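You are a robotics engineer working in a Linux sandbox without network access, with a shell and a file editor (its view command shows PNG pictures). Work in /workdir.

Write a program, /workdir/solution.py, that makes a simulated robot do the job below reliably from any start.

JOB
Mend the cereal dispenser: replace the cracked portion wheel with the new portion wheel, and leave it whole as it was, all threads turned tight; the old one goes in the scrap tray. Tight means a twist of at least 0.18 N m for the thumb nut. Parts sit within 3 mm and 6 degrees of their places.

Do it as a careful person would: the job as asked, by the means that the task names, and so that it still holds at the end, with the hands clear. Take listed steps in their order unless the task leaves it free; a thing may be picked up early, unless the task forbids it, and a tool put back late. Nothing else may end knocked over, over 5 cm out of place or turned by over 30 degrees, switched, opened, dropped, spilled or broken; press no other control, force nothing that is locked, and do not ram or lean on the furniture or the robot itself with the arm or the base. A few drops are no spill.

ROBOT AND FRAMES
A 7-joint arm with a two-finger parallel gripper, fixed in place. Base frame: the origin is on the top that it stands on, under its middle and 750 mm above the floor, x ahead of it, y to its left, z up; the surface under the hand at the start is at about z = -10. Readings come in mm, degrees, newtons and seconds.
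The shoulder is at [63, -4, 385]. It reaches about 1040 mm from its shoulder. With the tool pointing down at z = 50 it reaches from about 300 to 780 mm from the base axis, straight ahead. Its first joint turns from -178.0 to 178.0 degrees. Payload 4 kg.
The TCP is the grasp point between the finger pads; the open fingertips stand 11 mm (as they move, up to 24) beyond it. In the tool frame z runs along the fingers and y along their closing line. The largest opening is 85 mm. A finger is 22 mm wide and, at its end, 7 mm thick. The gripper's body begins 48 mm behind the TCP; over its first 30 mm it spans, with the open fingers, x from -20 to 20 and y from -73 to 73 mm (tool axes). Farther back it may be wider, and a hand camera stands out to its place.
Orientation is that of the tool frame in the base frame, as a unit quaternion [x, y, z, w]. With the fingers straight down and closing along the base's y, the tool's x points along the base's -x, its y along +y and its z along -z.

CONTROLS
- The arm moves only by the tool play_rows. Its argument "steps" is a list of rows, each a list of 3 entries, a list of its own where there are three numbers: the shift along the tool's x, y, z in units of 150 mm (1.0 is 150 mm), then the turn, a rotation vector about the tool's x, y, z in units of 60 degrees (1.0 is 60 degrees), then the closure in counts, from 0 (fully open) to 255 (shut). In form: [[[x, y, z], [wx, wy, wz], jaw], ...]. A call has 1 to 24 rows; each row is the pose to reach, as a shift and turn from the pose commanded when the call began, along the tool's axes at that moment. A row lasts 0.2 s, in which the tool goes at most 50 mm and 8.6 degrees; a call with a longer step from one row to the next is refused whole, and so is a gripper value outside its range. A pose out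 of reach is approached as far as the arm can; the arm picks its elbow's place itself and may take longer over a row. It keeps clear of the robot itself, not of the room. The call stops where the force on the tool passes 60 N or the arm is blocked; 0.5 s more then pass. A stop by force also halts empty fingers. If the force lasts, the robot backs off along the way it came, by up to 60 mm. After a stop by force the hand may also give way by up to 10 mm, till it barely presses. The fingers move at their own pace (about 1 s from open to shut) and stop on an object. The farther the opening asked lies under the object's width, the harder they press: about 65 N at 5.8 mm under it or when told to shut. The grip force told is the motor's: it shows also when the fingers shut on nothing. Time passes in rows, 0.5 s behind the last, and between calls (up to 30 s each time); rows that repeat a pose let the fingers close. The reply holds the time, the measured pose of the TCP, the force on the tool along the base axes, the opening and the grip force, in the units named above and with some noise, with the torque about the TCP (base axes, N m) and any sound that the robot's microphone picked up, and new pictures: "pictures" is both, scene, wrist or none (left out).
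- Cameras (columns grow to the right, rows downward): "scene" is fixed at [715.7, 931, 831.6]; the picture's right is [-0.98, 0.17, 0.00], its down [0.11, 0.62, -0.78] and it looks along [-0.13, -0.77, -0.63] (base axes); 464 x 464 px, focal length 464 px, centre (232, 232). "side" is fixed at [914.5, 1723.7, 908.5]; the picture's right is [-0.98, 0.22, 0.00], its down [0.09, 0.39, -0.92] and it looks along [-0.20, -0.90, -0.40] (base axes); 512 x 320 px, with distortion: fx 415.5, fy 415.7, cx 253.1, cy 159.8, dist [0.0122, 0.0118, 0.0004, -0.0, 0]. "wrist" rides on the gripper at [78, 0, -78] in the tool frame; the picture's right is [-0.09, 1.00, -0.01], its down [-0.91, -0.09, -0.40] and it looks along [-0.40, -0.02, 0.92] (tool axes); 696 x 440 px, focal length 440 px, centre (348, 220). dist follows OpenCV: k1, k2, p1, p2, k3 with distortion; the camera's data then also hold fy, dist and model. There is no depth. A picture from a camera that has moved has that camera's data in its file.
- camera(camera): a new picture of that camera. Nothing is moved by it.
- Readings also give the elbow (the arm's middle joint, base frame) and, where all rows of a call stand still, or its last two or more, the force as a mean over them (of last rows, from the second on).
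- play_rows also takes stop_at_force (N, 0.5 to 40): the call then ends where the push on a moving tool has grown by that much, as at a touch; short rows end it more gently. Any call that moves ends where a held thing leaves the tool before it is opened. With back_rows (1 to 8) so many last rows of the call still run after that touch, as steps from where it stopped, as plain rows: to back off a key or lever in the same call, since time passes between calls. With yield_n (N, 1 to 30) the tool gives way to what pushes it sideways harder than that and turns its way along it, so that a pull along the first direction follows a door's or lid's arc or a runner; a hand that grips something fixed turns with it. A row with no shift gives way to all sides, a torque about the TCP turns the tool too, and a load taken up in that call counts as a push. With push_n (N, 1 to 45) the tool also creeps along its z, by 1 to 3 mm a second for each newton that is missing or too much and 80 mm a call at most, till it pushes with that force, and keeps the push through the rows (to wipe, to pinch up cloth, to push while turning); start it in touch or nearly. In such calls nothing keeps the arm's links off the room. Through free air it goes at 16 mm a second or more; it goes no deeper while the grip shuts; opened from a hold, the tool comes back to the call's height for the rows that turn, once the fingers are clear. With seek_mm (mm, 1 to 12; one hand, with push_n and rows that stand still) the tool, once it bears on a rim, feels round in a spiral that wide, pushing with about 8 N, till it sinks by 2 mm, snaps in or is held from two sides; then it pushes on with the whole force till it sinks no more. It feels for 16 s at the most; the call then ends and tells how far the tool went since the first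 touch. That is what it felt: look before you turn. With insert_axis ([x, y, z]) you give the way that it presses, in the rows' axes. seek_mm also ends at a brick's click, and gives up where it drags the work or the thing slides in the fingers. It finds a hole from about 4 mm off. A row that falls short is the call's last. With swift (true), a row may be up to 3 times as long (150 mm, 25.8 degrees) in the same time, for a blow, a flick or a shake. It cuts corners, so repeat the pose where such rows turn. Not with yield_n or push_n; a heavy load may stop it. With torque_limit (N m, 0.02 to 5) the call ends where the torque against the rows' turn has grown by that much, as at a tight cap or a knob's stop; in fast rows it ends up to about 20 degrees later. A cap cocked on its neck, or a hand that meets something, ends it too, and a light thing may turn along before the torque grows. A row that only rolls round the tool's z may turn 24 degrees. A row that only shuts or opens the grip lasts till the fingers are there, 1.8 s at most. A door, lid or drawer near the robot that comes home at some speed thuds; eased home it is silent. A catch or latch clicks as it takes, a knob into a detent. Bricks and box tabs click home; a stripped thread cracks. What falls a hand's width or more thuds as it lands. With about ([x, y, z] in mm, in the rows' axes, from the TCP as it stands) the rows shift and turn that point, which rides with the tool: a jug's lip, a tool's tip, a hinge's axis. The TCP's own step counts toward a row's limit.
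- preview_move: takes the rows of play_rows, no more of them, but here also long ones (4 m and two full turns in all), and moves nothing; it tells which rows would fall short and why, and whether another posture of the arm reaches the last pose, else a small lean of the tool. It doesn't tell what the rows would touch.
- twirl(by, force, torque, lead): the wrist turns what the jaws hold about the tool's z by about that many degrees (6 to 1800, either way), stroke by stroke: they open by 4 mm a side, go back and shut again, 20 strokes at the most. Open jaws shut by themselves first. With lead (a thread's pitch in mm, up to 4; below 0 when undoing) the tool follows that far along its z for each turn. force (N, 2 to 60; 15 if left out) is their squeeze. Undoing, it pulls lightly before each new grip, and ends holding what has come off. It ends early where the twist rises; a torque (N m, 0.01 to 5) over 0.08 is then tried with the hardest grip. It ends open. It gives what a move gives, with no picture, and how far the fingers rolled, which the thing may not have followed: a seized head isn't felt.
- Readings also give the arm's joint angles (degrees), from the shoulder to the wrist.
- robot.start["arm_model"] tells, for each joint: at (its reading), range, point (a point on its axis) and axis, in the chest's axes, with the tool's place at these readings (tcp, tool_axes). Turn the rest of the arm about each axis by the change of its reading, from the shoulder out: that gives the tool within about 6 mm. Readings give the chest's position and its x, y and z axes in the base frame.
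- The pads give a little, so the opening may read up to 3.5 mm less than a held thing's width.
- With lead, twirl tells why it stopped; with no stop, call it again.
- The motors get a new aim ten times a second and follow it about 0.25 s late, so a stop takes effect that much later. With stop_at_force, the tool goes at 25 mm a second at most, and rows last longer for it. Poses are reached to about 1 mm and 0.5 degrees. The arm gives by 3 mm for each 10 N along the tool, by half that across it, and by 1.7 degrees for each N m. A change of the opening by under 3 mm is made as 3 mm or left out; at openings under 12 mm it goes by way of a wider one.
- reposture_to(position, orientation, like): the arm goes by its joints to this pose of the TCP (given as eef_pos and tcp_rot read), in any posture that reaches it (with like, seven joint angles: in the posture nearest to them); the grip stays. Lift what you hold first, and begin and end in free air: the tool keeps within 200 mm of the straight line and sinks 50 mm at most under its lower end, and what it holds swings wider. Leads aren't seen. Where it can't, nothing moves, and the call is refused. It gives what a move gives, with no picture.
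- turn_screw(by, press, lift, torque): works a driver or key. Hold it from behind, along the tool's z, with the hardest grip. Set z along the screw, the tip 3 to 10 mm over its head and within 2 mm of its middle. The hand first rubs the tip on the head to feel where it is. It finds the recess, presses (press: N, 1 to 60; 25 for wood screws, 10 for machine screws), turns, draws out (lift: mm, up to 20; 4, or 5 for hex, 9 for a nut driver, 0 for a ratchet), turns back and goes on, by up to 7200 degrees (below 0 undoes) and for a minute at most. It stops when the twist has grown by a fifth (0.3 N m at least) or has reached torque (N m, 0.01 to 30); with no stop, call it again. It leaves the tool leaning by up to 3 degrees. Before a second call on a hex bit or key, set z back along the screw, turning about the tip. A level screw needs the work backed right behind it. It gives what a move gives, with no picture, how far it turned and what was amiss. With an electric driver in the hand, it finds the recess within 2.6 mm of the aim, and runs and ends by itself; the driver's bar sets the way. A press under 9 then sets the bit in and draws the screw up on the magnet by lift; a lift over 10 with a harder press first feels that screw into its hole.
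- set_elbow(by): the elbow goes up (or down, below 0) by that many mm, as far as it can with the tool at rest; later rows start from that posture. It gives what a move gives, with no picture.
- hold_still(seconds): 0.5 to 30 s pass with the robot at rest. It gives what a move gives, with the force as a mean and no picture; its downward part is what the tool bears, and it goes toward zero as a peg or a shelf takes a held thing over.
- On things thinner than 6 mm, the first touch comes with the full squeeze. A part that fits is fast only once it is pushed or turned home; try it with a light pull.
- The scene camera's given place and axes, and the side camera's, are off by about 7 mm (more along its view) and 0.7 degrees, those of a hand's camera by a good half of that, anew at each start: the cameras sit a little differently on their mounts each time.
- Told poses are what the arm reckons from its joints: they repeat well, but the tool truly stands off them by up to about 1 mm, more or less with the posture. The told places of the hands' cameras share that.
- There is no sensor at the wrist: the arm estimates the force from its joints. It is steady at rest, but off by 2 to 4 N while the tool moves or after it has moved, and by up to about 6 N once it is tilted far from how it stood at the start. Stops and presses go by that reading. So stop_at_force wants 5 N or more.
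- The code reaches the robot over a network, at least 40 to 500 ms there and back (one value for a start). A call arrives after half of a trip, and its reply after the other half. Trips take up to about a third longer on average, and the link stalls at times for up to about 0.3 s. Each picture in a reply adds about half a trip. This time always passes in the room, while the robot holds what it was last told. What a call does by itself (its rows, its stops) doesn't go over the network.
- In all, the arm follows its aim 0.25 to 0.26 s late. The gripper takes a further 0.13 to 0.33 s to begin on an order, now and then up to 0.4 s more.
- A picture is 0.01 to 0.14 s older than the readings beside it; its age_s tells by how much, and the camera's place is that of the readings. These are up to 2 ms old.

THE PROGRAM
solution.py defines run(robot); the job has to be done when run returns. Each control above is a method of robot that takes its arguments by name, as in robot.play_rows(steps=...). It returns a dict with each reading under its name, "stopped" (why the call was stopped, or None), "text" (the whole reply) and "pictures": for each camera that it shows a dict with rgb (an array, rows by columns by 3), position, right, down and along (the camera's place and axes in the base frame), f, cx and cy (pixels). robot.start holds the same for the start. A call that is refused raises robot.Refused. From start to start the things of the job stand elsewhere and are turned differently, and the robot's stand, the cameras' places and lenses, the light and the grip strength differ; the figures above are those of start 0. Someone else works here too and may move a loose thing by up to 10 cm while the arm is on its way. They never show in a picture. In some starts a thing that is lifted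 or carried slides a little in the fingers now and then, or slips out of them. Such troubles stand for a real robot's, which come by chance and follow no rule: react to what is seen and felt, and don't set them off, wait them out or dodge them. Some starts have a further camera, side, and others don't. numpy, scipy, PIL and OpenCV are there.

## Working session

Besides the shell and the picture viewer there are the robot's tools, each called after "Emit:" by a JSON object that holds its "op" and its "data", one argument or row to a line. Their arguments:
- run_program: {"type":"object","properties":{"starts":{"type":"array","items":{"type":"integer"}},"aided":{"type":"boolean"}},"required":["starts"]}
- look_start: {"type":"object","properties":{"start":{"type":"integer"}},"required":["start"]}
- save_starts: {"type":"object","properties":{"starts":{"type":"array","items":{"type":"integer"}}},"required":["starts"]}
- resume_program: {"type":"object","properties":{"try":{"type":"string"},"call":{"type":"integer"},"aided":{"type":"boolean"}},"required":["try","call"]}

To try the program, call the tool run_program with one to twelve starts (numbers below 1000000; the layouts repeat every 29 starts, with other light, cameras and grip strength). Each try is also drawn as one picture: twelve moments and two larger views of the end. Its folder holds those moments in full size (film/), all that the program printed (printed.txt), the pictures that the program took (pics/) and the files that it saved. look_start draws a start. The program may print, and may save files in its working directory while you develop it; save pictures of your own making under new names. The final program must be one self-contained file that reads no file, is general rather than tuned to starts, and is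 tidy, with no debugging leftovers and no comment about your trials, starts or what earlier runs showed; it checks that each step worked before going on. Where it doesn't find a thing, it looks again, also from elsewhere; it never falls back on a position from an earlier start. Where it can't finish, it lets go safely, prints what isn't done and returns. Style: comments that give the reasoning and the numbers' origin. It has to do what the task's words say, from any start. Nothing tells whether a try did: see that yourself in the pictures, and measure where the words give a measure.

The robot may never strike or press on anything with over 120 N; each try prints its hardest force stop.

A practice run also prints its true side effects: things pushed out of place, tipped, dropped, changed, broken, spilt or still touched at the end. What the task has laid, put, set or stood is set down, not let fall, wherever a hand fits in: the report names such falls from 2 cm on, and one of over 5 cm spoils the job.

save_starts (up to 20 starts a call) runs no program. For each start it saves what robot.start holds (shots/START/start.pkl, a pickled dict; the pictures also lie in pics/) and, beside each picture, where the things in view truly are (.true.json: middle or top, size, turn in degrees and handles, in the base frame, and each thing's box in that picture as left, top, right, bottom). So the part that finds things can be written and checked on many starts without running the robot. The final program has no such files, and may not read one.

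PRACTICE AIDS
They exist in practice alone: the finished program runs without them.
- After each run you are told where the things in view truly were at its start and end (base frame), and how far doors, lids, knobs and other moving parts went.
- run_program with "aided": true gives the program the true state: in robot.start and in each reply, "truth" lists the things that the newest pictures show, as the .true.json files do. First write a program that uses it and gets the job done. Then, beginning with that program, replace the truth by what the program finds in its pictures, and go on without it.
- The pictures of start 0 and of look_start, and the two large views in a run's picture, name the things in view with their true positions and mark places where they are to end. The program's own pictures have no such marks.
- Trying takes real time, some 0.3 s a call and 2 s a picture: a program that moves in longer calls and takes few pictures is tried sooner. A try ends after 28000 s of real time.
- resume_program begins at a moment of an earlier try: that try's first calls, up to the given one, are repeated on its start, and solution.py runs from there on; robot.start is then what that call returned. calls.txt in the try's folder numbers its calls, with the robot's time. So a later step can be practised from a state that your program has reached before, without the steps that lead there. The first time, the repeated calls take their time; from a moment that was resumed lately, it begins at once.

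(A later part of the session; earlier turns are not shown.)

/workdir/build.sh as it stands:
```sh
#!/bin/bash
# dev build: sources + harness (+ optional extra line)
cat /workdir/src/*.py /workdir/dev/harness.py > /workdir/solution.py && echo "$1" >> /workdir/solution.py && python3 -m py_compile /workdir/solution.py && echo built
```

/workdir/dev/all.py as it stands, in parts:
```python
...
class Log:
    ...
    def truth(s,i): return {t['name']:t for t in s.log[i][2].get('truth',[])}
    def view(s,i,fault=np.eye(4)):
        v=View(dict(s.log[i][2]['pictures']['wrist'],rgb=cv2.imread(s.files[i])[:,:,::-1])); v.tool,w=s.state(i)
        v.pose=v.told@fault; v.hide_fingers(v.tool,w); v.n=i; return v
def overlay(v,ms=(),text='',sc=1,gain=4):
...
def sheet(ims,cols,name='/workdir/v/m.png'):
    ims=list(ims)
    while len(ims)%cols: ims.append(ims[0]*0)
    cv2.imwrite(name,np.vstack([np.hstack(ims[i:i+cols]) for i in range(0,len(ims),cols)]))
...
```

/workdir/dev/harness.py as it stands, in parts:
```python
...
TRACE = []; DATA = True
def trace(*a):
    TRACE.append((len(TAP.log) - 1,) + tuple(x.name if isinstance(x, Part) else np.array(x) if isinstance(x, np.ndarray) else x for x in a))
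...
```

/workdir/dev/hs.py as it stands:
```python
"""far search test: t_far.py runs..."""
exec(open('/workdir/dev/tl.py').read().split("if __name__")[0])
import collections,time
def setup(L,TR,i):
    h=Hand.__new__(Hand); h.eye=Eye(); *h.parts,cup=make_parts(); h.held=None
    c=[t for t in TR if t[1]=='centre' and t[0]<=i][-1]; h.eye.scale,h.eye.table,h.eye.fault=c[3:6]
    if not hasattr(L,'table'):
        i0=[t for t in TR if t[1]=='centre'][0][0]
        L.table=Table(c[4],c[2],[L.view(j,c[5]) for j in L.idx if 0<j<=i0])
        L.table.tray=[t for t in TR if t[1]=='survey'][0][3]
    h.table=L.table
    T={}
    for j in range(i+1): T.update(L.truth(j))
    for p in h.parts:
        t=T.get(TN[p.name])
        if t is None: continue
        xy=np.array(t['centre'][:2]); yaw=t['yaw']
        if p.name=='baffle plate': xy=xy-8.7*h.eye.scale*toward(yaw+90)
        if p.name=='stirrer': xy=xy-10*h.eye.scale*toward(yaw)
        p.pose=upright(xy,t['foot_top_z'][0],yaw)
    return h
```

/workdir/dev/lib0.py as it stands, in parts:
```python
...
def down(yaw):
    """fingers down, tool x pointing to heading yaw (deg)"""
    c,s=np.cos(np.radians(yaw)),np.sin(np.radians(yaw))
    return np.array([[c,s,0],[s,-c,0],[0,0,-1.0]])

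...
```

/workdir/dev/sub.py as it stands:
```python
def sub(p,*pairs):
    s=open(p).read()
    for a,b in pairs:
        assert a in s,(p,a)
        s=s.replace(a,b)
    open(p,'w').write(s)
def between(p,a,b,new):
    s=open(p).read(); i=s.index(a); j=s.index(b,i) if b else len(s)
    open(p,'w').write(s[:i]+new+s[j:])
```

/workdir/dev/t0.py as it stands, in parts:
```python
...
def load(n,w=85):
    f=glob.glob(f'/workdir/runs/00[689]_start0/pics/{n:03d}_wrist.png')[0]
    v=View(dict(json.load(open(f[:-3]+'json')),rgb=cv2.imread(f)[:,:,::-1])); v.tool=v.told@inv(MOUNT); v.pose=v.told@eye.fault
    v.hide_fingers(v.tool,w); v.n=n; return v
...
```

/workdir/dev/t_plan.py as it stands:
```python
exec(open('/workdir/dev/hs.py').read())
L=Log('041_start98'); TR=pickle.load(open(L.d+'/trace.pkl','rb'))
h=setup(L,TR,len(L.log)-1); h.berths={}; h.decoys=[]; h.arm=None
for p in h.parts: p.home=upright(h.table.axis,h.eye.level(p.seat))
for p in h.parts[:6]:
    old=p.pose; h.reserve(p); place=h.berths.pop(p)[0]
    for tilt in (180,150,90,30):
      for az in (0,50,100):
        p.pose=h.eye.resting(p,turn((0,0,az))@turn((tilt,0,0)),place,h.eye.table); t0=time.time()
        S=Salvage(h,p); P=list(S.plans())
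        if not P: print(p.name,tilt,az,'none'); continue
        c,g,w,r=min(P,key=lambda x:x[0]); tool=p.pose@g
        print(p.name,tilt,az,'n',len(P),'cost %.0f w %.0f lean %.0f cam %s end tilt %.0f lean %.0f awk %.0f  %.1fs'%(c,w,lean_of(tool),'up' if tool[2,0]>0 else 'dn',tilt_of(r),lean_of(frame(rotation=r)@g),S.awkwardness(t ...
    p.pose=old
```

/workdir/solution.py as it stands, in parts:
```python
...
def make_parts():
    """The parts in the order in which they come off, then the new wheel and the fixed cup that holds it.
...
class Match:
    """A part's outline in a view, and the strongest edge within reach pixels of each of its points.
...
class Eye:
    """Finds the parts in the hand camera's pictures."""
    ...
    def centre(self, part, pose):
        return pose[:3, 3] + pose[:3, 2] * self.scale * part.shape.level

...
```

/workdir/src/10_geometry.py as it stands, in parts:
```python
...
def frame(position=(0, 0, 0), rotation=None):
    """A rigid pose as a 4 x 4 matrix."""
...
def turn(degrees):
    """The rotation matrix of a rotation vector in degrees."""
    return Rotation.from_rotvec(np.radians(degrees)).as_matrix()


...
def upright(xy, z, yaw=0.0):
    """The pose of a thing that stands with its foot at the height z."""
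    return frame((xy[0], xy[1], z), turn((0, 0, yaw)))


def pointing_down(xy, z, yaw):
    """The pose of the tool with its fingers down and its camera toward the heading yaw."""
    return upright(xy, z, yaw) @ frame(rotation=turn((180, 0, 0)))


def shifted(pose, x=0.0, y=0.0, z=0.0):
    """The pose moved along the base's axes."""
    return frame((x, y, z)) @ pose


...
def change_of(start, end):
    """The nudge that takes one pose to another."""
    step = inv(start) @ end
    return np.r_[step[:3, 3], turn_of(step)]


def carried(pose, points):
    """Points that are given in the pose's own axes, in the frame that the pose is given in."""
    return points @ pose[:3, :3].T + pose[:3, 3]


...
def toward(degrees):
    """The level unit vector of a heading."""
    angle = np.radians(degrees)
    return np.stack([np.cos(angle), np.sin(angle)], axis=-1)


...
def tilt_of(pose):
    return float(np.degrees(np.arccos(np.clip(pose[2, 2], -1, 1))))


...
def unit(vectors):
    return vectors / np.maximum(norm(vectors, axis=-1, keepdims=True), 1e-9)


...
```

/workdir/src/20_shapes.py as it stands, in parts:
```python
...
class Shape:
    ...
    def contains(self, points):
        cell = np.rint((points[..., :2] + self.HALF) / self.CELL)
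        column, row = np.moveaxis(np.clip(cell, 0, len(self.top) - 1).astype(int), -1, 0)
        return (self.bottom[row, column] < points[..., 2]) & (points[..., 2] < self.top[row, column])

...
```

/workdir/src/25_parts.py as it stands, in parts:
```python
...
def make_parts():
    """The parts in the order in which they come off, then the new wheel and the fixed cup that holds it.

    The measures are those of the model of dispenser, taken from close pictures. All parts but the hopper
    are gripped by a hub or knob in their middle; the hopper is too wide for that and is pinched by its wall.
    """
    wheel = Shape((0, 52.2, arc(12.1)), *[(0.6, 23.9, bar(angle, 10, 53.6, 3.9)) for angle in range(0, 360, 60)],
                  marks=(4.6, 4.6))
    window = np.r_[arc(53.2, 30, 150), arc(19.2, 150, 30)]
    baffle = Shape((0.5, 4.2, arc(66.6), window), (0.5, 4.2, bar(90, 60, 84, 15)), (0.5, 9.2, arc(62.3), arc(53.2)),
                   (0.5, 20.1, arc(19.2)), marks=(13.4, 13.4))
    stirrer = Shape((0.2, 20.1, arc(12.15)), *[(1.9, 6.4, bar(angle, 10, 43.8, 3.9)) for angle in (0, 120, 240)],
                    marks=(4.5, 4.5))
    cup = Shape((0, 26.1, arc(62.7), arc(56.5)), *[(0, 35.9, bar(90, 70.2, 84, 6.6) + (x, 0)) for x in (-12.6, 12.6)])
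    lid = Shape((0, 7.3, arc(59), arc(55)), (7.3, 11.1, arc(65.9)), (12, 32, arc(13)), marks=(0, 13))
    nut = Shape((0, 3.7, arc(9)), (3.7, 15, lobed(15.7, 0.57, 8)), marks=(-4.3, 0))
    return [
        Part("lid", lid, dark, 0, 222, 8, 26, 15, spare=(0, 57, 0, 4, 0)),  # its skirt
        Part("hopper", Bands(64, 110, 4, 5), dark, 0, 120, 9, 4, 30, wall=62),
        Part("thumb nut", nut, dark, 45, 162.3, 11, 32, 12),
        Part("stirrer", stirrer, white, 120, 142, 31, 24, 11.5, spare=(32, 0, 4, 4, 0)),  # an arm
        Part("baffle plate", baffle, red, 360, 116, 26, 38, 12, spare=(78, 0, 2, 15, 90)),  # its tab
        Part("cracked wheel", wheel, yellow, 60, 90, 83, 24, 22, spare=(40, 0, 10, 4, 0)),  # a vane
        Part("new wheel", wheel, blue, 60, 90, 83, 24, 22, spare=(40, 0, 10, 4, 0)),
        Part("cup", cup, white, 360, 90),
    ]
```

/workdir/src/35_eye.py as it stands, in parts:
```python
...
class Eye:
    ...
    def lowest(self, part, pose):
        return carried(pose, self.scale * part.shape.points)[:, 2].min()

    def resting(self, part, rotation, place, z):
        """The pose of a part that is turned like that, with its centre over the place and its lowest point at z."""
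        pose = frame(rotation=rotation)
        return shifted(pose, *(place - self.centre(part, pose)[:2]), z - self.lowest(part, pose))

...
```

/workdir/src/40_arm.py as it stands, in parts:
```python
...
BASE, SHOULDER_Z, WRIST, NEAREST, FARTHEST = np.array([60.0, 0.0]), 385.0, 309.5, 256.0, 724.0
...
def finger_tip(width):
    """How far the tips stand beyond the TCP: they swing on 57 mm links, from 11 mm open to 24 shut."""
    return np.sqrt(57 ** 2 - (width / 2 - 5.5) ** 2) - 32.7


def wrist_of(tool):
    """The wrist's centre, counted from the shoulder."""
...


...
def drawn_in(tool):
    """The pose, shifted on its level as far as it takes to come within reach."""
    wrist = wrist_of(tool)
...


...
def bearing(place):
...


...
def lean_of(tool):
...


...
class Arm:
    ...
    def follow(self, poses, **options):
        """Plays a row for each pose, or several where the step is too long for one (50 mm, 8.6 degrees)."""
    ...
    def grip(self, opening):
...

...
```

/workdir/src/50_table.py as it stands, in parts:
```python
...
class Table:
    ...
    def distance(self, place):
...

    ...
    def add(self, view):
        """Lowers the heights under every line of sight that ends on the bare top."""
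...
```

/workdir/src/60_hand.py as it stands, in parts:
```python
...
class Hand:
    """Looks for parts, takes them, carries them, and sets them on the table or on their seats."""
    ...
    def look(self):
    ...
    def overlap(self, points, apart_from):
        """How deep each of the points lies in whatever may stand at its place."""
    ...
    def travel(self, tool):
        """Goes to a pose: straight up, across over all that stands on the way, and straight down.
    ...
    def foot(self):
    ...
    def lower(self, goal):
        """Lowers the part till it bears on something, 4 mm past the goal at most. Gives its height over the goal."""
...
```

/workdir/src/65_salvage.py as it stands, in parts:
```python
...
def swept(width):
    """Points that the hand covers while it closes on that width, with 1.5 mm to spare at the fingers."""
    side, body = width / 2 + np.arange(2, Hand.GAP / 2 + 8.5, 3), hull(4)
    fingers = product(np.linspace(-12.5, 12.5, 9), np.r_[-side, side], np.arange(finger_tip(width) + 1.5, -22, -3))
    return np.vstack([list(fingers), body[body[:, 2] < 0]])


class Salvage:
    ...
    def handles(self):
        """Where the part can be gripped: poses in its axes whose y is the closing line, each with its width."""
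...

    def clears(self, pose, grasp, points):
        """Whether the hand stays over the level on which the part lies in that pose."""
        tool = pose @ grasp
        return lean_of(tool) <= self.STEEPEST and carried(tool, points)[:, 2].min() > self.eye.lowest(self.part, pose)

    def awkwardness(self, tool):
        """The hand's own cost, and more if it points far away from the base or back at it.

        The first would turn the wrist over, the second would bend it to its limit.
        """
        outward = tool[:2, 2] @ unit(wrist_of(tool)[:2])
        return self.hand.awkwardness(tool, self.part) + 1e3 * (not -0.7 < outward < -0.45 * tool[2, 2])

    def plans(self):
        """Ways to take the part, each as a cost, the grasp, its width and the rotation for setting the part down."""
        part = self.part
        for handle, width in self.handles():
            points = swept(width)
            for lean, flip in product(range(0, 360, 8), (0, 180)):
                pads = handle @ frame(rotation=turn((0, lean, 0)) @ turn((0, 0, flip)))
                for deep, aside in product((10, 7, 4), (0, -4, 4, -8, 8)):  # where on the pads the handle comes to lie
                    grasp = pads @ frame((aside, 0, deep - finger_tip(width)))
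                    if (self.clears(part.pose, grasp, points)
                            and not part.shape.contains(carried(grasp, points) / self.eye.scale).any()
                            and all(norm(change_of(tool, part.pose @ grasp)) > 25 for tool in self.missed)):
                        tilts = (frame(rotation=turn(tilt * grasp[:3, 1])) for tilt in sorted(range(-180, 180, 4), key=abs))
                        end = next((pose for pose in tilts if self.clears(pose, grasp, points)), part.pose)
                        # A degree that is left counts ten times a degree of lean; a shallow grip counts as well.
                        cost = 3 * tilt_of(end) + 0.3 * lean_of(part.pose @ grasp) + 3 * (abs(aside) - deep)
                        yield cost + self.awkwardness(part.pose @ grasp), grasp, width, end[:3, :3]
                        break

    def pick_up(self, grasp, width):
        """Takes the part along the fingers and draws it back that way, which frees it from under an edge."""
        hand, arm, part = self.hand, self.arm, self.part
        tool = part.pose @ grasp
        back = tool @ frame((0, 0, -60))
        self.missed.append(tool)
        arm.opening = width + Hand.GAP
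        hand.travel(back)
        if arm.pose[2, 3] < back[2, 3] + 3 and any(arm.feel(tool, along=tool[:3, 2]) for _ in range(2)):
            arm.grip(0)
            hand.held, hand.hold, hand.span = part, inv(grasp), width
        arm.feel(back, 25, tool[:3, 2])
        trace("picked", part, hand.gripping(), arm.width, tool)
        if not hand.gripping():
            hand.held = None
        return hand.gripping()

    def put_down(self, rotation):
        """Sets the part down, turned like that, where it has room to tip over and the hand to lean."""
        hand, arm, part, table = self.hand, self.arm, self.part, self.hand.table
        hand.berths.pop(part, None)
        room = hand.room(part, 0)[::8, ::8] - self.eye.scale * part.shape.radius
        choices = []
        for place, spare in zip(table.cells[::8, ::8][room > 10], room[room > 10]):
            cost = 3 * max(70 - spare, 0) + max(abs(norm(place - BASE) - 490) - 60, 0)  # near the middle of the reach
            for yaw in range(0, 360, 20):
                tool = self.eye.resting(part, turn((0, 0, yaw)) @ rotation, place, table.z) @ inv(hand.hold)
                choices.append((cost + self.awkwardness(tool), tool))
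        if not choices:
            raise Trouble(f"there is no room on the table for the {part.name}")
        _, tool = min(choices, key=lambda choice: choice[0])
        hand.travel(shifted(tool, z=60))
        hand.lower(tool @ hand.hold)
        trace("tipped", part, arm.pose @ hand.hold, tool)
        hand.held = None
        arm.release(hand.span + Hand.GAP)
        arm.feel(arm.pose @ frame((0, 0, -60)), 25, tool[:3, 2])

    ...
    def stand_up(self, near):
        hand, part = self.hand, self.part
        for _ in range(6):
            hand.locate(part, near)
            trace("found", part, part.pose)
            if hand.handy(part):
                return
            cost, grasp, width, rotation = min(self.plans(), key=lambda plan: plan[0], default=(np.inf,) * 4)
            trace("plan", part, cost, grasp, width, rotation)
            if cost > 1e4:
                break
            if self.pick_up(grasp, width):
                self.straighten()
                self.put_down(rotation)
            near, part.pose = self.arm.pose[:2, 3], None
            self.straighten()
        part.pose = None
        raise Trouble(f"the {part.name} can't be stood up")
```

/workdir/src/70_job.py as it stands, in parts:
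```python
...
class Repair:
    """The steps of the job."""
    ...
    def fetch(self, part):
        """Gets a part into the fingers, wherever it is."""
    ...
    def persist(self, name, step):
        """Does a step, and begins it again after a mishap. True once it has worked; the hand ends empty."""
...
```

```bash
cd /workdir && python3 - <<'EOF'
import sys; sys.path.insert(0,'/workdir/dev')
from sub import *
S='/workdir/src/65_salvage.py'
sub(S,('np.arange(2, Hand.GAP / 2 + 8.5, 3)','np.arange(4.5, Hand.GAP / 2 + 9, 3)'),
('''        """The hand's own cost, and more if it points far away from the base or back at it.

        The first would turn the wrist over, the second would bend it to its limit.
        """
        outward = tool[:2, 2] @ unit(wrist_of(tool)[:2])
        return self.hand.awkwardness(tool, self.part) + 1e3 * (not -0.7 < outward < -0.45 * tool[2, 2])
''','''        """The hand's own cost, and more unless it leans across the arm.

        Pointing outward by over 24 degrees would turn the wrist over; 45 degrees back would bend it to its limit.
        """
        outward, askance = (tool[:2, 2] @ unit(place) for place in (wrist_of(tool)[:2], tool[:2, 3] - BASE))
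        strained = not -0.7 < outward < -0.45 * tool[2, 2]
        return self.hand.awkwardness(tool, self.part) + 1e3 * strained + 30 * abs(askance)
'''))
sub('/workdir/src/25_parts.py',('162.3, 11, 32, 12),','162.3, 11, 32, 12, spare=(0, 0, 5, 32, 22.5)),  # low on its knob'))
EOF
sed -i 's/place=h.berths.pop(p)\[0\]/h.berths.pop(p); place=np.array([300.,-400])/' dev/t_plan.py; python3 dev/t_plan.py | grep -v " 30 "| cut -c1-90
cat > dev/bench.py <<'EOF'

TN={'lid':'hopper lid','hopper':'cereal hopper','thumb nut':'thumb nut','stirrer':'cereal stirrer','baffle plate':'baffle plate','cracked wheel':'cracked portion wheel','new wheel':'portion wheel'}
def _tr(part):
    t = TAP.truth.get(TN[part.name]); return 'true %d %d foot %d tilt %s' % (*t['centre'][:2], t['foot_top_z'][0], t['tilt'])
def _drop(self, part, mode):
    hand, arm, table = self.hand, self.arm, self.hand.table
    self.fetch(part); trace('bench', part, mode)
    if mode == 'flip':
        hand.berths.pop(part, None)
        room = np.minimum(hand.room(part, 0), 170) - np.abs(table.distance(BASE) - 480) * 0.5
        place = table.cells.reshape(-1, 2)[room.argmax()]; a = bearing(place)
        tools = [frame((*place, table.z + 260), turn((*(s * RNG.uniform(100, 120) * toward(a)), 0)) @ pointing_down((0, 0), 0, a + 90 * s)[:3, :3]) for s in (1, -1)]
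        k = int(np.argmin([np.maximum(hand.overlap(carried(t, hand.HULL), part), 0).sum() for t in tools])); tool = tools[k]; s = (1, -1)[k]
        up = pointing_down(place, table.z + 400, a + 90 * s); hand.travel(up)
        tool = shifted(tool, z=max(hand.overlap(carried(tool, hand.HULL), part).max(), -40) + 5)
        arm.follow([shifted(tool, z=up[2, 3] - tool[2, 3]), tool]); arm.grip(85); hand.held = part.pose = None
        arm.follow([shifted(tool, z=up[2, 3] - tool[2, 3]), up])
    else:
        a = bearing(table.axis) + RNG.uniform(-180, 180); r = part.shape.radius
        place = table.axis + RNG.uniform(60, 100 + r / 2) * toward(a) if mode == 'disp' else table.tray + 70 * toward(a)
        hand.travel(drawn_in(shifted(arm.pose, *(place - (arm.pose @ hand.hold)[:2, 3]), table.z + (200 if mode == 'disp' else 130) - hand.foot())))
        arm.grip(85); hand.held = part.pose = None
def _get(self, part, mode):
    n = len(TRACE)
    ok = self.persist('get ' + part.name, partial(self.take_off, part)); self.hand.look()
    print('==', part.name, mode, ok, 'found', [(t[0], int(tilt_of(t[3]))) for t in TRACE[n:] if t[1] == 'found'], 'picked', [int(t[3]) for t in TRACE[n:] if t[1] == 'picked'], 'ev', [int(t[3]) for t in TRACE[n:] if t[1] == 'make_out'], _tr(part))
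    if not ok: LOST.add(part.name)
LOST = set()
_steps = Repair.steps
def _steps2(self):
    S = _steps(self)[:9]; by = {p.name: p for p in self.hand.parts}
    def one(name, mode):
        if name not in LOST:
            _drop(self, by[name], mode); _get(self, by[name], mode)
    return S + [('bench', partial(one, n, m)) for n, m in BENCH]
Repair.steps = _steps2
EOF
./build.sh "$(cat dev/bench.py; echo "BENCH=[(n,'flip') for n in ('stirrer','cracked wheel','baffle plate','lid','thumb nut')]")"
```

```text
lid 180 0 n 546 cost 1240 w 4 lean 48 cam dn end tilt 60 lean 72 awk 1034  2.9s
lid 180 50 n 546 cost 1238 w 4 lean 48 cam dn end tilt 60 lean 72 awk 1032  3.0s
lid 180 100 n 546 cost 1285 w 4 lean 48 cam dn end tilt 60 lean 72 awk 1078  3.0s
lid 150 0 n 444 cost 1162 w 4 lean 26 cam up end tilt 92 lean 72 awk 867  2.9s
lid 150 50 n 444 cost 1097 w 4 lean 40 cam dn end tilt 44 lean 72 awk 942  2.9s
lid 150 100 n 444 cost 1377 w 4 lean 34 cam dn end tilt 44 lean 72 awk 1222  2.8s
lid 90 0 n 486 cost 879 w 4 lean 50 cam up end tilt 60 lean 72 awk 672  2.3s
lid 90 50 n 486 cost 952 w 4 lean 35 cam up end tilt 36 lean 72 awk 822  2.3s
lid 90 100 n 486 cost 1376 w 25 lean 62 cam dn end tilt 0 lean 36 awk 1369  2.3s
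hopper 180 0 none
hopper 180 50 none
hopper 180 100 none
hopper 150 0 none
hopper 150 50 none
hopper 150 100 none
hopper 90 0 n 78 cost 3640 w 4 lean 50 cam dn end tilt 0 lean 44 awk 3622  2.5s
hopper 90 50 n 78 cost 2735 w 4 lean 46 cam dn end tilt 0 lean 44 awk 2718  2.5s
hopper 90 100 n 78 cost 916 w 4 lean 46 cam dn end tilt 0 lean 44 awk 899  2.5s
thumb nut 180 0 n 272 cost 3083 w 31 lean 40 cam dn end tilt 112 lean 28 awk 2732  1.2s
thumb nut 180 50 n 272 cost 3110 w 31 lean 40 cam dn end tilt 112 lean 28 awk 2759  1.2s
thumb nut 180 100 n 272 cost 3118 w 31 lean 40 cam dn end tilt 112 lean 28 awk 2767  1.3s
thumb nut 150 0 n 232 cost 3361 w 31 lean 38 cam dn end tilt 144 lean 44 awk 2914  1.2s
thumb nut 150 50 n 232 cost 3464 w 31 lean 12 cam dn end tilt 92 lean 56 awk 3205  1.2s
thumb nut 150 100 n 232 cost 2829 w 31 lean 66 cam up end tilt 56 lean 28 awk 2629  1.2s
thumb nut 90 0 n 108 cost 3407 w 31 lean 43 cam up end tilt 64 lean 68 awk 3199  0.9s
thumb nut 90 50 n 108 cost 3501 w 31 lean 19 cam up end tilt 44 lean 64 awk 3372  0.9s
thumb nut 90 100 n 108 cost 2759 w 31 lean 39 cam dn end tilt 40 lean 12 awk 2624  0.9s
stirrer 180 0 n 92 cost 2479 w 4 lean 40 cam dn end tilt 68 lean 72 awk 2281  0.9s
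stirrer 180 50 n 92 cost 1518 w 4 lean 64 cam up end tilt 64 lean 52 awk 1325  0.9s
stirrer 180 100 n 92 cost 3052 w 4 lean 72 cam up end tilt 56 lean 52 awk 2851  1.0s
stirrer 150 0 n 54 cost 1769 w 4 lean 43 cam dn end tilt 76 lean 72 awk 1529  0.9s
stirrer 150 50 n 54 cost 1675 w 4 lean 43 cam dn end tilt 76 lean 72 awk 1434  0.9s
stirrer 150 100 n 54 cost 3905 w 4 lean 15 cam dn end tilt 76 lean 72 awk 3703  0.9s
stirrer 90 0 n 317 cost 3845 w 4 lean 31 cam up end tilt 28 lean 72 awk 3782  1.0s
stirrer 90 50 n 317 cost 2365 w 23 lean 53 cam up end tilt 20 lean 72 awk 2295  0.9s
stirrer 90 100 n 317 cost 1876 w 23 lean 56 cam dn end tilt 0 lean 68 awk 1857  1.0s
baffle plate 180 0 n 28 cost 5399 w 14 lean 24 cam up end tilt 132 lean 72 awk 5014  1.1s
baffle plate 180 50 n 28 cost 4448 w 14 lean 16 cam up end tilt 124 lean 72 awk 4089  1.0s
baffle plate 180 100 n 28 cost 841 w 14 lean 40 cam dn end tilt 68 lean 72 awk 637  1.1s
baffle plate 150 0 n 37 cost 3593 w 14 lean 22 cam up end tilt 100 lean 72 awk 3304  1.4s
baffle plate 150 50 n 37 cost 2945 w 14 lean 22 cam up end tilt 100 lean 72 awk 2657  1.4s
baffle plate 150 100 n 37 cost 743 w 14 lean 58 cam dn end tilt 20 lean 72 awk 696  1.4s
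baffle plate 90 0 n 278 cost 1356 w 14 lean 26 cam up end tilt 44 lean 72 awk 1237  1.4s
baffle plate 90 50 n 278 cost 1313 w 14 lean 2 cam up end tilt 20 lean 72 awk 1282  1.4s
baffle plate 90 100 n 278 cost 1236 w 14 lean 22 cam dn end tilt 8 lean 60 awk 1227  1.4s
cracked wheel 180 0 n 180 cost 849 w 4 lean 56 cam up end tilt 56 lean 68 awk 694  1.4s
cracked wheel 180 50 n 180 cost 846 w 4 lean 56 cam up end tilt 56 lean 68 awk 691  1.5s
cracked wheel 180 100 n 180 cost 912 w 4 lean 64 cam up end tilt 48 lean 68 awk 779  1.4s
cracked wheel 150 0 n 160 cost 1058 w 4 lean 60 cam up end tilt 76 lean 72 awk 842  1.2s
cracked wheel 150 50 n 160 cost 861 w 4 lean 61 cam up end tilt 56 lean 68 awk 705  1.3s
cracked wheel 150 100 n 160 cost 1034 w 4 lean 62 cam up end tilt 32 lean 60 awk 949  1.3s
cracked wheel 90 0 n 398 cost 1401 w 4 lean 63 cam up end tilt 76 lean 72 awk 1184  1.0s
cracked wheel 90 50 n 398 cost 1364 w 4 lean 31 cam up end tilt 28 lean 72 awk 1301  1.0s
cracked wheel 90 100 n 398 cost 1400 w 23 lean 57 cam dn end tilt 0 lean 44 awk 1383  1.0s
built
```

```bash
cd /workdir && python3 - <<'EOF'
import sys; sys.path.insert(0,'/workdir/dev')
from sub import *
S='/workdir/src/65_salvage.py'
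between(S,'    def clears(','    def awkwardness','''    def clearance(self, pose, grasp, points):
        """How far the hand stays over the part's lowest point, with the part in that pose."""
        tool = pose @ grasp
        if lean_of(tool) > self.STEEPEST:
            return -np.inf
        return carried(tool, points)[:, 2].min() - self.eye.lowest(self.part, pose)

    def ending(self, grasp, points):
        """The pose nearest to upright, over the origin, in which the grasp brings the part within 8 mm of the table."""
        for tilt in sorted(range(-180, 180, 4), key=abs):
            pose = frame(rotation=turn(tilt * grasp[:3, 1]))
            short = -self.clearance(pose, grasp, points)
            if short < 8:
                return self.eye.resting(self.part, pose[:3, :3], np.zeros(2), max(short, 0))
        return None

''')
between(S,'    def plans(','    def pick_up','''    def grasp_at(self, pads, width, points):
        """The grasp with the handle farthest in between the pads that leaves the hand free, or None."""
        for deep, aside in product((10, 7, 4), (0, -4, 4, -8, 8)):
            grasp = pads @ frame((aside, 0, deep - finger_tip(width)))
            if (self.clearance(self.part.pose, grasp, points) > 0
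                    and not self.part.shape.contains(carried(grasp, points) / self.eye.scale).any()):
                return grasp
        return None

    def plans(self):
        """Ways to take the part, each as a cost, the grasp, its width and the pose for setting the part down."""
        for handle, width in self.handles():
            points = swept(width)
            for lean, flip in product(range(0, 360, 8), (0, 180)):
                grasp = self.grasp_at(handle @ frame(rotation=turn((0, lean, 0)) @ turn((0, 0, flip))), width, points)
                if grasp is None or (end := self.ending(grasp, points)) is None:
                    continue
                tool = self.part.pose @ grasp
                # The tilt that is left counts most; a grip by the very tips and a steep lean count as well.
                cost = 3 * tilt_of(end) + 4 * norm((grasp - handle)[:3, 3]) + 0.3 * lean_of(tool)
                if all(norm(change_of(tool, other)) > 25 for other in self.missed):
                    yield cost + self.awkwardness(tool), grasp, width, end

''')
sub(S,('def put_down(self, rotation):','def put_down(self, end):'),('Sets the part down, turned like that, where','Sets the part down, tilted as in end, where'),
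('self.eye.resting(part, turn((0, 0, yaw)) @ rotation, place, table.z) @ inv(hand.hold)','upright(place, table.z, yaw) @ end @ inv(hand.hold)'),
('        hand.lower(tool @ hand.hold)\n','        hand.lower(shifted(tool, z=4) @ hand.hold)\n'),
('width, rotation = min','width, end = min'),('width, rotation)','width, end)'),('self.put_down(rotation)','self.put_down(end)'))
EOF
sed -i 's/place=np.array(\[300.,-400\])/place=np.array([400.,-330]); h.table.heights[:]=0; [setattr(q,"pose",None) for q in h.parts]/' dev/t_plan.py; python3 dev/t_plan.py | grep -v " 30 "| cut -c1-90 | awk 'NR%3!=0'
./build.sh "$(cat dev/bench.py; echo "BENCH=[(n,'flip') for n in ('stirrer','cracked wheel','baffle plate','lid','thumb nut')]")"
```

```text
builtTraceback (most recent call last):
  File "/workdir/dev/t_plan.py", line 13, in <module>
    print(p.name,tilt,az,'n',len(P),'cost %.0f w %.0f lean %.0f cam %s end tilt %.0f lean %.0f awk %.0f  %.1fs'%(c,w,lean_of(tool),'up' if tool[2,0]>0 else 'dn',tilt_of(r),lean_of(frame(rotation=r)@g),S.awkwardness(tool),time.time()-t0))
                                                                                                                                                                                    ~~~~~^^^^^^^^^^^^
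  File "/workdir/src/10_geometry.py", line 13, in frame
    pose[:3, :3] = rotation
    ~~~~^^^^^^^^
ValueError: could not broadcast input array from shape (4,4) into shape (3,3)
```

```bash
cd /workdir && sed -i 's/frame(rotation=r)@g/r@g/' dev/t_plan.py;  python3 dev/t_plan.py | grep -v " 30 [0-9]* n"| cut -c1-90 | awk 'NR%3==1'
```

```text
lid 180 0 n 546 cost 274 w 4 lean 72 cam up end tilt 52 lean 56 awk 10  2.8s
lid 150 0 n 444 cost 216 w 4 lean 47 cam dn end tilt 36 lean 72 awk 7  2.8s
lid 90 0 n 486 cost 70 w 25 lean 31 cam dn end tilt 0 lean 68 awk 3  2.2s
hopper 180 0 none
hopper 150 0 none
hopper 90 0 n 78 cost 85 w 4 lean 69 cam dn end tilt 0 lean 36 awk 6  2.6s
thumb nut 180 0 n 272 cost 331 w 31 lean 40 cam dn end tilt 76 lean 64 awk 18  1.2s
thumb nut 150 0 n 232 cost 238 w 31 lean 42 cam dn end tilt 44 lean 64 awk 21  1.1s
thumb nut 90 0 n 108 cost 119 w 31 lean 10 cam dn end tilt 16 lean 68 awk 3  0.9s
stirrer 180 0 n 92 cost 281 w 4 lean 64 cam up end tilt 60 lean 56 awk 23  0.9s
stirrer 150 0 n 54 cost 188 w 4 lean 47 cam dn end tilt 36 lean 72 awk 9  0.9s
stirrer 90 0 n 317 cost 79 w 23 lean 23 cam dn end tilt 0 lean 68 awk 8  0.9s
baffle plate 180 0 n 28 cost 314 w 14 lean 40 cam dn end tilt 68 lean 72 awk 17  1.0s
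baffle plate 150 0 n 37 cost 197 w 14 lean 42 cam dn end tilt 36 lean 72 awk 17  1.3s
baffle plate 90 0 n 278 cost 72 w 37 lean 31 cam dn end tilt 0 lean 68 awk 2  1.4s
cracked wheel 180 0 n 180 cost 214 w 4 lean 72 cam up end tilt 40 lean 68 awk 15  1.6s
cracked wheel 150 0 n 160 cost 166 w 4 lean 55 cam dn end tilt 28 lean 72 awk 8  1.4s
cracked wheel 90 0 n 398 cost 68 w 23 lean 31 cam dn end tilt 0 lean 68 awk 3  1.1s/workdir/src/50_table.py:76: RuntimeWarning: overflow encountered in multiply
  return self.CELL * cv2.distanceTransform(np.uint8(low), cv2.DIST_L2, 5)
```

Emit:
{"op": "run_program", "data": {
  "starts": [0,3,7,12],
  "aided": true
}}

```text
start 0: the program ran to its end; ended at 1654 s after 581 calls; force stops 0; side effects: none; picture: runs/042_start0/film.png
truly, at the start (base frame, mm): portion wheel middle [403.0, 82.0, 15.0], turned 101.0 degrees; baffle plate middle [559.0, 138.0, 109.0], turned -143.0 degrees; cereal stirrer middle [547.0, 139.0, 133.0], turned -143.0 degrees; cereal hopper middle [555.0, 144.0, 155.0], turned -143.0 degrees; hopper lid middle [555.0, 144.0, 215.0], turned -143.0 degrees; thumb nut middle [555.0, 144.0, 150.0], turned -143.0 degrees; cracked portion wheel middle [555.0, 144.0, 99.0], turned -143.0 degrees; scrap top [311.0, -68.0, -5.0], turned -161.0 degrees
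truly, at the end (base frame, mm): portion wheel middle [403.0, 82.0, 15.0], turned 101.0 degrees; baffle plate middle [360.0, 265.0, 0.0], turned 50.0 degrees; cereal stirrer middle [688.0, -77.0, 0.0], turned 80.0 degrees; cereal hopper middle [510.0, 359.0, 42.0], turned -112.0 degrees; hopper lid middle [509.0, -80.0, 6.0], turned -172.0 degrees; thumb nut middle [450.0, -191.0, -2.0], turned -90.0 degrees; cracked portion wheel middle [565.0, -231.0, 15.0], turned 80.0 degrees; scrap top [311.0, -68.0, -5.0], turned -161.0 degrees; scrap tray middle [311.0, -68.0, 7.0], turned -161.0 degrees; handle board middle [142.0, -329.0, 67.0], turned -159.0 degrees; cross divider middle [121.0, -275.0, 20.0], turned -159.0 degrees; divider rest middle [121.0, -275.0, 2.0], turned -159.0 degrees; cross divider middle [101.0, -220.0, 20.0], turned -159.0 degrees
   [178] heard: thud
== stirrer flip True found [(192, 0)] picked [] ev [140] true 688 -77 foot -10 tilt 0
   [223] heard: thud
== cracked wheel flip True found [(251, 141), (277, 0)] picked [1] ev [-57, -44, 265, 268] true 565 -231 foot -10 tilt 0
   [305] heard: thud
== baffle plate flip True found [(316, 179), (342, 179), (367, 179), (394, 179), (419, 0)] picked [1, 1, 1, 1] ev [233, 239, 257, 259, 305] true 360 265 foot -10 tilt 0
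   [445] heard: thud
== lid flip True found [(458, 13), (481, 0)] picked [1] ev [97, 126] true 509 -80 foot -10 tilt 0
   [506] heard: thud
== thumb nut flip True found [(518, 178), (543, 85), (567, 0)] picked [1, 1] ev [105, 80, 63] true 450 -191 foot -10 tilt 0
The dispenser is mended, and the cracked wheel is in the scrap tray.
real 1947 s, cpu 421, calls 581

start 3: the program ran to its end; ended at 1847 s after 690 calls; force stops 0; side effects: none; picture: runs/042_start3/film.png
truly, at the start (base frame, mm): portion wheel middle [455.0, 98.0, 21.0], turned 118.0 degrees; baffle plate middle [512.0, 258.0, 116.0], turned -124.0 degrees; cereal stirrer middle [500.0, 255.0, 141.0], turned -124.0 degrees; cereal hopper middle [506.0, 263.0, 162.0], turned -124.0 degrees; hopper lid middle [506.0, 263.0, 223.0], turned -124.0 degrees; thumb nut middle [506.0, 263.0, 158.0], turned -124.0 degrees; cracked portion wheel middle [506.0, 263.0, 106.0], turned -124.0 degrees; scrap top [355.0, -95.0, 0.0], turned -134.0 degrees
truly, at the end (base frame, mm): portion wheel middle [455.0, 98.0, 21.0], turned 118.0 degrees; baffle plate middle [409.0, 469.0, 6.0], turned -20.0 degrees; cereal stirrer middle [536.0, -19.0, 6.0], turned -119.0 degrees; cereal hopper middle [290.0, 309.0, 49.0], turned -113.0 degrees; hopper lid middle [661.0, 100.0, 13.0], turned -61.0 degrees; thumb nut middle [539.0, -116.0, 4.0], turned -40.0 degrees; cracked portion wheel middle [660.0, -55.0, 21.0], turned 170.0 degrees; scrap top [393.0, -117.0, 0.0], turned -133.0 degrees; scrap tray middle [393.0, -117.0, 12.0], turned -133.0 degrees; handle board middle [282.0, -303.0, 65.0], turned -100.0 degrees; divider rest middle [231.0, -294.0, 6.0], turned -100.0 degrees
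   [180] heard: thud
== stirrer flip True found [(194, 179), (220, 0)] picked [1] ev [143, 138] true 536 -19 foot -4 tilt 0
   [247] heard: thud
== cracked wheel flip True found [(268, 86), (292, 87), (311, 86), (329, 90), (365, 142), (389, 0)] picked [0, 0, 0, 0, 1] ev [-8, 47, -9, 44, 36, 17, -132, -51, 271, 290] true 660 -55 foot -4 tilt 0
   [415] heard: thud
== baffle plate flip True found [(428, 14), (451, 0)] picked [1] ev [299, 297] true 409 469 foot -4 tilt 0
   [476] heard: thud
== lid flip True found [(488, 179), (512, 0)] picked [1] ev [124, 155] true 661 100 foot -4 tilt 0
   [536] heard: thud
   [560] heard: thud
== thumb nut flip True found [(551, 88), (626, 178), (653, 85), (676, 0)] picked [0, 1, 1] ev [6, -5, -2, -9, 0, -18, -11, 100, 78, 69] true 539 -116 foot -4 tilt 0
The dispenser is mended, and the cracked wheel is in the scrap tray.
real 2074 s, cpu 404, calls 690

start 7: the program ran to its end; ended at 11881 s after 2611 calls; force stops 0; side effects: cd wheel old on the floor; cd baffle on the floor; cd stirrer on the floor; cd lid on the floor; cd wheel old was dropped, not set down; picture: runs/042_start7/film.png
truly, at the start (base frame, mm): portion wheel middle [504.0, 339.0, 20.0], turned -179.0 degrees; baffle plate middle [271.0, 312.0, 121.0], turned 30.0 degrees; cereal stirrer middle [285.0, 309.0, 148.0], turned 30.0 degrees; cereal hopper middle [276.0, 304.0, 171.0], turned 30.0 degrees; hopper lid middle [276.0, 304.0, 236.0], turned 30.0 degrees; thumb nut middle [276.0, 304.0, 166.0], turned 30.0 degrees; cracked portion wheel middle [276.0, 304.0, 111.0], turned 30.0 degrees; scrap top [469.0, 565.0, -2.0], turned 24.0 degrees; leaflet middle [-98.0, 388.0, 119.0], turned 40.0 degrees
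truly, at the end (base frame, mm): portion wheel middle [505.0, 346.0, 20.0], turned -180.0 degrees; baffle plate middle [708.0, -242.0, -736.0], turned 83.0 degrees; cereal stirrer middle [734.0, -410.0, -736.0], turned 12.0 degrees; cereal hopper middle [189.0, 530.0, 50.0], turned 57.0 degrees; hopper lid middle [839.0, -192.0, -729.0], turned -114.0 degrees; thumb nut middle [436.0, 140.0, 2.0], turned 45.0 degrees; scrap top [469.0, 566.0, -2.0], turned 24.0 degrees; scrap tray middle [469.0, 566.0, 9.0], turned 24.0 degrees

   [2048] out of reach, approached as far as the arm can: row 8 (row 8: the arm would meet the robot's body; short by 5.0 mm and 0.0 degrees)
   [2049] out of reach, approached as far as the arm can: row 3 (row 3: the arm would meet the robot's body; short by 1.0 mm and 7.0 degrees)
Could not get baffle plate: the arm did not arrive: out of reach.
   [2050] out of reach, approached as far as the arm can: row 4 (row 4: the arm would meet the robot's body; short by 6.0 mm and 0.0 degrees)
== baffle plate flip False found [(1120, 104), (1173, 108), (1207, 108), (1251, 108), (1327, 111), (1391, 108), (1416, 108), (1441, 111), (1502, 109), (1538, 108), (1563, 111), (1614, 111), (1670, 107), (1704, 108), (1728, 111), (1792, 108), (1810, 112), (1835, 102), (1888, 108), (1912, 112), (2008, 82), (2032, 85)] picked [0, 0, 0, 0, 0, 0, 0, 0, 0, 0, 0, 0, 0, 0, 0, 0, 0, 0, 0, 0, 0, 0] ev [32, -218, -192, -48, -70, 112, -244, -57, 85, -205, -141, -67, 129, -2, -214, -196, -95, -143, 0, -199, 2, -108, -49, -156, -36, -241, 157, -217, 166, -211, 35, -136, -28, -230, -15, -21, 77, -202, -162, 146, -233, 12, -58, -191, -124, -92, 7, -39, -53, -46, -34, 40, -231, -59, 166, -214, 41, -159, -51, -33, -64, -31, 159, 38, -57, 55, -200, -156, -42, -3, 153, -211, 17, -73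, -42, -39, -6, -19, -247, -71, 54, -55, 141] true 669 -181 foot -746 tilt 0
   [2062] heard: thud, thud, thud
Could not get lid: the lid is nowhere to be seen.
Could not get lid: the lid is nowhere to be seen.
Could not get lid: the lid is nowhere to be seen.
   [2519] out of reach, approached as far as the arm can: row 14 (row 14: joint 6 at its end (1 is at the shoulder); short by 7.0 mm and 4.0 degrees)
Could not get lid: the arm did not arrive: out of reach.
   [2521] out of reach, approached as far as the arm can: row 19 (row 19: joint 6 at its end (1 is at the shoulder); short by 8.0 mm and 4.0 degrees)
Could not get lid: the arm did not arrive: out of reach.
== lid flip False found [(2314, 177), (2353, 178), (2518, 177)] picked [0, 0] ev [-80, -78, -37, -89, -89, -75, -125, -81, -100, -87, -88, -73, -74, -102, -94, -70, -109, -114, -99, -87, -19, 50, -67, -99, 46, -125, -106, -124, -95, -68, -92, -89, -73, -92, -85, -87, -86, 21] true 839 -192 foot -746 tilt 0
   [2536] heard: thud
== thumb nut flip True found [(2548, 177), (2573, 86), (2597, 0)] picked [1, 1] ev [111, 70, 75] true 436 140 foot -6 tilt 0
The dispenser is mended, and the cracked wheel is in the scrap tray.
real 15506 s, cpu 8149, calls 2611

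start 12: the program ran to its end; ended at 1499 s after 544 calls; force stops 0; side effects: none; picture: runs/042_start12/film.png
truly, at the start (base frame, mm): portion wheel middle [458.0, 218.0, 17.0], turned 60.0 degrees; baffle plate middle [604.0, 324.0, 117.0], turned -129.0 degrees; cereal stirrer middle [591.0, 322.0, 143.0], turned -129.0 degrees; cereal hopper middle [598.0, 330.0, 166.0], turned -129.0 degrees; hopper lid middle [598.0, 330.0, 230.0], turned -129.0 degrees; thumb nut middle [598.0, 330.0, 161.0], turned -129.0 degrees; cracked portion wheel middle [598.0, 330.0, 107.0], turned -129.0 degrees; scrap top [621.0, -3.0, -5.0], turned -159.0 degrees
truly, at the end (base frame, mm): portion wheel middle [458.0, 218.0, 17.0], turned 60.0 degrees; baffle plate middle [314.0, 308.0, 1.0], turned -20.0 degrees; cereal stirrer middle [461.0, -81.0, 1.0], turned -89.0 degrees; cereal hopper middle [406.0, 449.0, 46.0], turned -139.0 degrees; hopper lid middle [430.0, 65.0, 8.0], turned 32.0 degrees; thumb nut middle [546.0, -149.0, -1.0], turned -45.0 degrees; cracked portion wheel middle [561.0, 135.0, 17.0], turned 51.0 degrees; scrap top [621.0, -3.0, -5.0], turned -159.0 degrees; scrap tray middle [621.0, -3.0, 5.0], turned -159.0 degrees; handle board middle [281.0, -223.0, 62.0], turned -140.0 degrees; cross divider middle [247.0, -182.0, 19.0], turned -140.0 degrees; divider rest middle [247.0, -182.0, 1.0], turned -140.0 degrees; cross divider middle [212.0, -140.0, 19.0], turned -140.0 degrees
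   [172] heard: thud
== stirrer flip True found [(184, 0)] picked [] ev [132] true 461 -81 foot -9 tilt 0
   [211] heard: thud
== cracked wheel flip True found [(286, 90), (311, 0)] picked [1] ev [-68, -92, -22, -32, -26, -105, -73, 149, 294] true 561 135 foot -9 tilt 0
   [339] heard: thud
== baffle plate flip True found [(350, 179), (373, 179), (398, 0)] picked [1, 1] ev [236, 251, 311] true 314 308 foot -9 tilt 0
   [425] heard: thud
== lid flip True found [(437, 0)] picked [] ev [148] true 430 65 foot -9 tilt 0
   [464] heard: thud
== thumb nut flip True found [(476, 178), (501, 87), (526, 0)] picked [1, 1] ev [108, 88, 73] true 546 -149 foot -9 tilt 0
The dispenser is mended, and the cracked wheel is in the scrap tray.
real 1801 s, cpu 374, calls 544
```

```bash
cd /workdir && cp final_v1.py solution.py && cat > dev/t_mo.py <<'EOF'
exec(open('/workdir/dev/hs.py').read())
rows=[]; ims=[]
for d in sorted(sum([glob.glob('/workdir/runs/%s*'%a) for a in sys.argv[1:]],[])):
    L=Log(d.split('/')[-1]); TR=pickle.load(open(L.d+'/trace.pkl','rb'))
    *parts,cup=make_parts(); by={p.name:p for p in parts}
    for t in TR:
        if t[1]!='make_out' or t[4] is None or t[3]<-30: continue
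        c=[x for x in TR if x[1]=='centre' and x[0]<=t[0]][-1]; eye=Eye(); eye.scale,eye.table,eye.fault=c[3:6]
        p=by[t[2]]; ids=[i for i in L.idx if i<=t[0]][-3:]; V=[L.view(i,eye.fault) for i in ids]
        T={}
        for i in ids: T.update(L.truth(i))
        tr=T.get(TN[p.name]); ok=tr is not None and norm(np.array(tr['centre'])-eye.centre(p,t[4]))<25
        M=[Match(v,p,t[4],eye.scale,6) for v in V]
        rows.append((p.name,ok,d[-8:],t[0],t[3],sorted(m.support for m in M),eye.lowest(p,t[4])-eye.table,tilt_of(t[4]),tr and tr['tilt'],ids,t[4],L.d.split('/')[-1]))
        if not ok and t[3]>30:
            k=int(np.argmax([m.support for m in M])); ims.append(overlay(V[k],[(p,t[4],eye.scale)],'%s %d %s %d'%(d[-2:],t[0],p.name,t[3]),.5,1))
pickle.dump(rows,open('/tmp/mo.pkl','wb'))
for n in TN:
  for ok in (True,False):
    R=sorted([r for r in rows if r[0]==n and r[1]==ok],key=lambda r:r[4]*(1 if ok else -1))
    for r in R[:4]: print(n,ok,len(R),r[2],r[3],'ev %d'%r[4],np.array(r[5]),'low %.0f tilt %.0f'%r[6:8],r[8])
if ims: sheet(ims[::(len(ims)+11)//12],4)
EOF
python3 dev/t_mo.py 042
```

```text
lid True 5 2_start0 458 ev 97 [0.76 0.79 0.87] low -1 tilt 14 14
lid True 5 2_start3 488 ev 124 [1. 1. 1.] low 1 tilt 180 180
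lid True 5 2_start0 481 ev 126 [0.89 0.9  0.93] low -0 tilt 0 0
lid True 5 _start12 437 ev 148 [0.95 0.97 0.99] low -0 tilt 0 0
lid False 4 2_start7 2314 ev 50 [0.53 0.61 0.86] low -23 tilt 178 0
lid False 4 2_start7 2353 ev 46 [0.52 0.59 0.8 ] low -23 tilt 178 0
lid False 4 2_start7 2518 ev 21 [0.56 0.56 0.68] low -23 tilt 178 0
lid False 4 2_start7 2308 ev -19 [0.07 0.09 0.83] low 14 tilt 117 0
thumb nut True 12 2_start0 567 ev 63 [0.86 0.93 0.93] low -1 tilt 3 0
thumb nut True 12 2_start3 676 ev 69 [0.81 0.92 0.97] low -1 tilt 3 0
thumb nut True 12 2_start7 2573 ev 70 [0.94 0.95 1.  ] low 1 tilt 86 86
thumb nut True 12 _start12 526 ev 73 [0.91 0.94 0.99] low -1 tilt 3 0
thumb nut False 7 2_start3 551 ev 6 [0.18 0.58 0.6 ] low 14 tilt 88 180
thumb nut False 7 2_start3 593 ev 0 [0.18 0.49 0.6 ] low 27 tilt 100 180
thumb nut False 7 2_start3 577 ev -2 [0.38 0.52 0.55] low 13 tilt 83 180
thumb nut False 7 2_start3 571 ev -5 [0.46 0.49 0.55] low 9 tilt 75 180
stirrer True 3 _start12 184 ev 132 [0.87 0.91 0.98] low 1 tilt 0 0
stirrer True 3 2_start3 220 ev 138 [0.91 0.95 0.97] low 0 tilt 0 0
stirrer True 3 2_start0 192 ev 140 [0.91 0.94 0.99] low 0 tilt 0 0
stirrer False 47 2_start3 194 ev 143 [0.87 0.93 0.99] low -0 tilt 180 None
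stirrer False 47 2_start7 254 ev 5 [0.18 0.46 0.7 ] low 6 tilt 107 0
stirrer False 47 2_start7 197 ev 5 [0.11 0.44 0.71] low -16 tilt 74 0
stirrer False 47 2_start7 651 ev 2 [0.36 0.5  0.62] low 34 tilt 90 0
baffle plate True 9 _start12 350 ev 236 [0.87 0.91 0.94] low 1 tilt 180 180
baffle plate True 9 2_start0 342 ev 239 [0.9  0.94 0.95] low -0 tilt 180 180
baffle plate True 9 _start12 373 ev 251 [0.93 0.93 0.97] low 1 tilt 180 180
baffle plate True 9 2_start0 367 ev 257 [0.92 0.95 0.96] low 0 tilt 180 180
baffle plate False 30 2_start0 316 ev 233 [0.92 0.92 0.96] low 0 tilt 180 None
baffle plate False 30 2_start7 1416 ev 166 [0.12 0.77 0.77] low 29 tilt 109 0
baffle plate False 30 2_start7 1704 ev 166 [0.1  0.77 0.77] low 1 tilt 109 0
baffle plate False 30 2_start7 1792 ev 159 [0.08 0.76 0.78] low 22 tilt 109 0
cracked wheel True 6 _start12 286 ev 149 [0.87 0.9  0.98] low 2 tilt 90 90
cracked wheel True 6 2_start0 251 ev 265 [0.94 0.95 0.98] low 30 tilt 142 142
cracked wheel True 6 2_start0 277 ev 268 [0.92 0.92 0.96] low -0 tilt 0 0
cracked wheel True 6 2_start3 365 ev 271 [0.95 0.97 0.97] low -0 tilt 142 142
cracked wheel False 8 2_start3 268 ev 47 [0.   0.63 0.66] low -41 tilt 87 142
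cracked wheel False 8 2_start3 292 ev 44 [0.09 0.63 0.65] low -36 tilt 88 142
cracked wheel False 8 2_start3 311 ev 36 [0.06 0.6  0.65] low -26 tilt 87 142
cracked wheel False 8 2_start3 329 ev 17 [0.06 0.58 0.59] low -53 tilt 91 142
```

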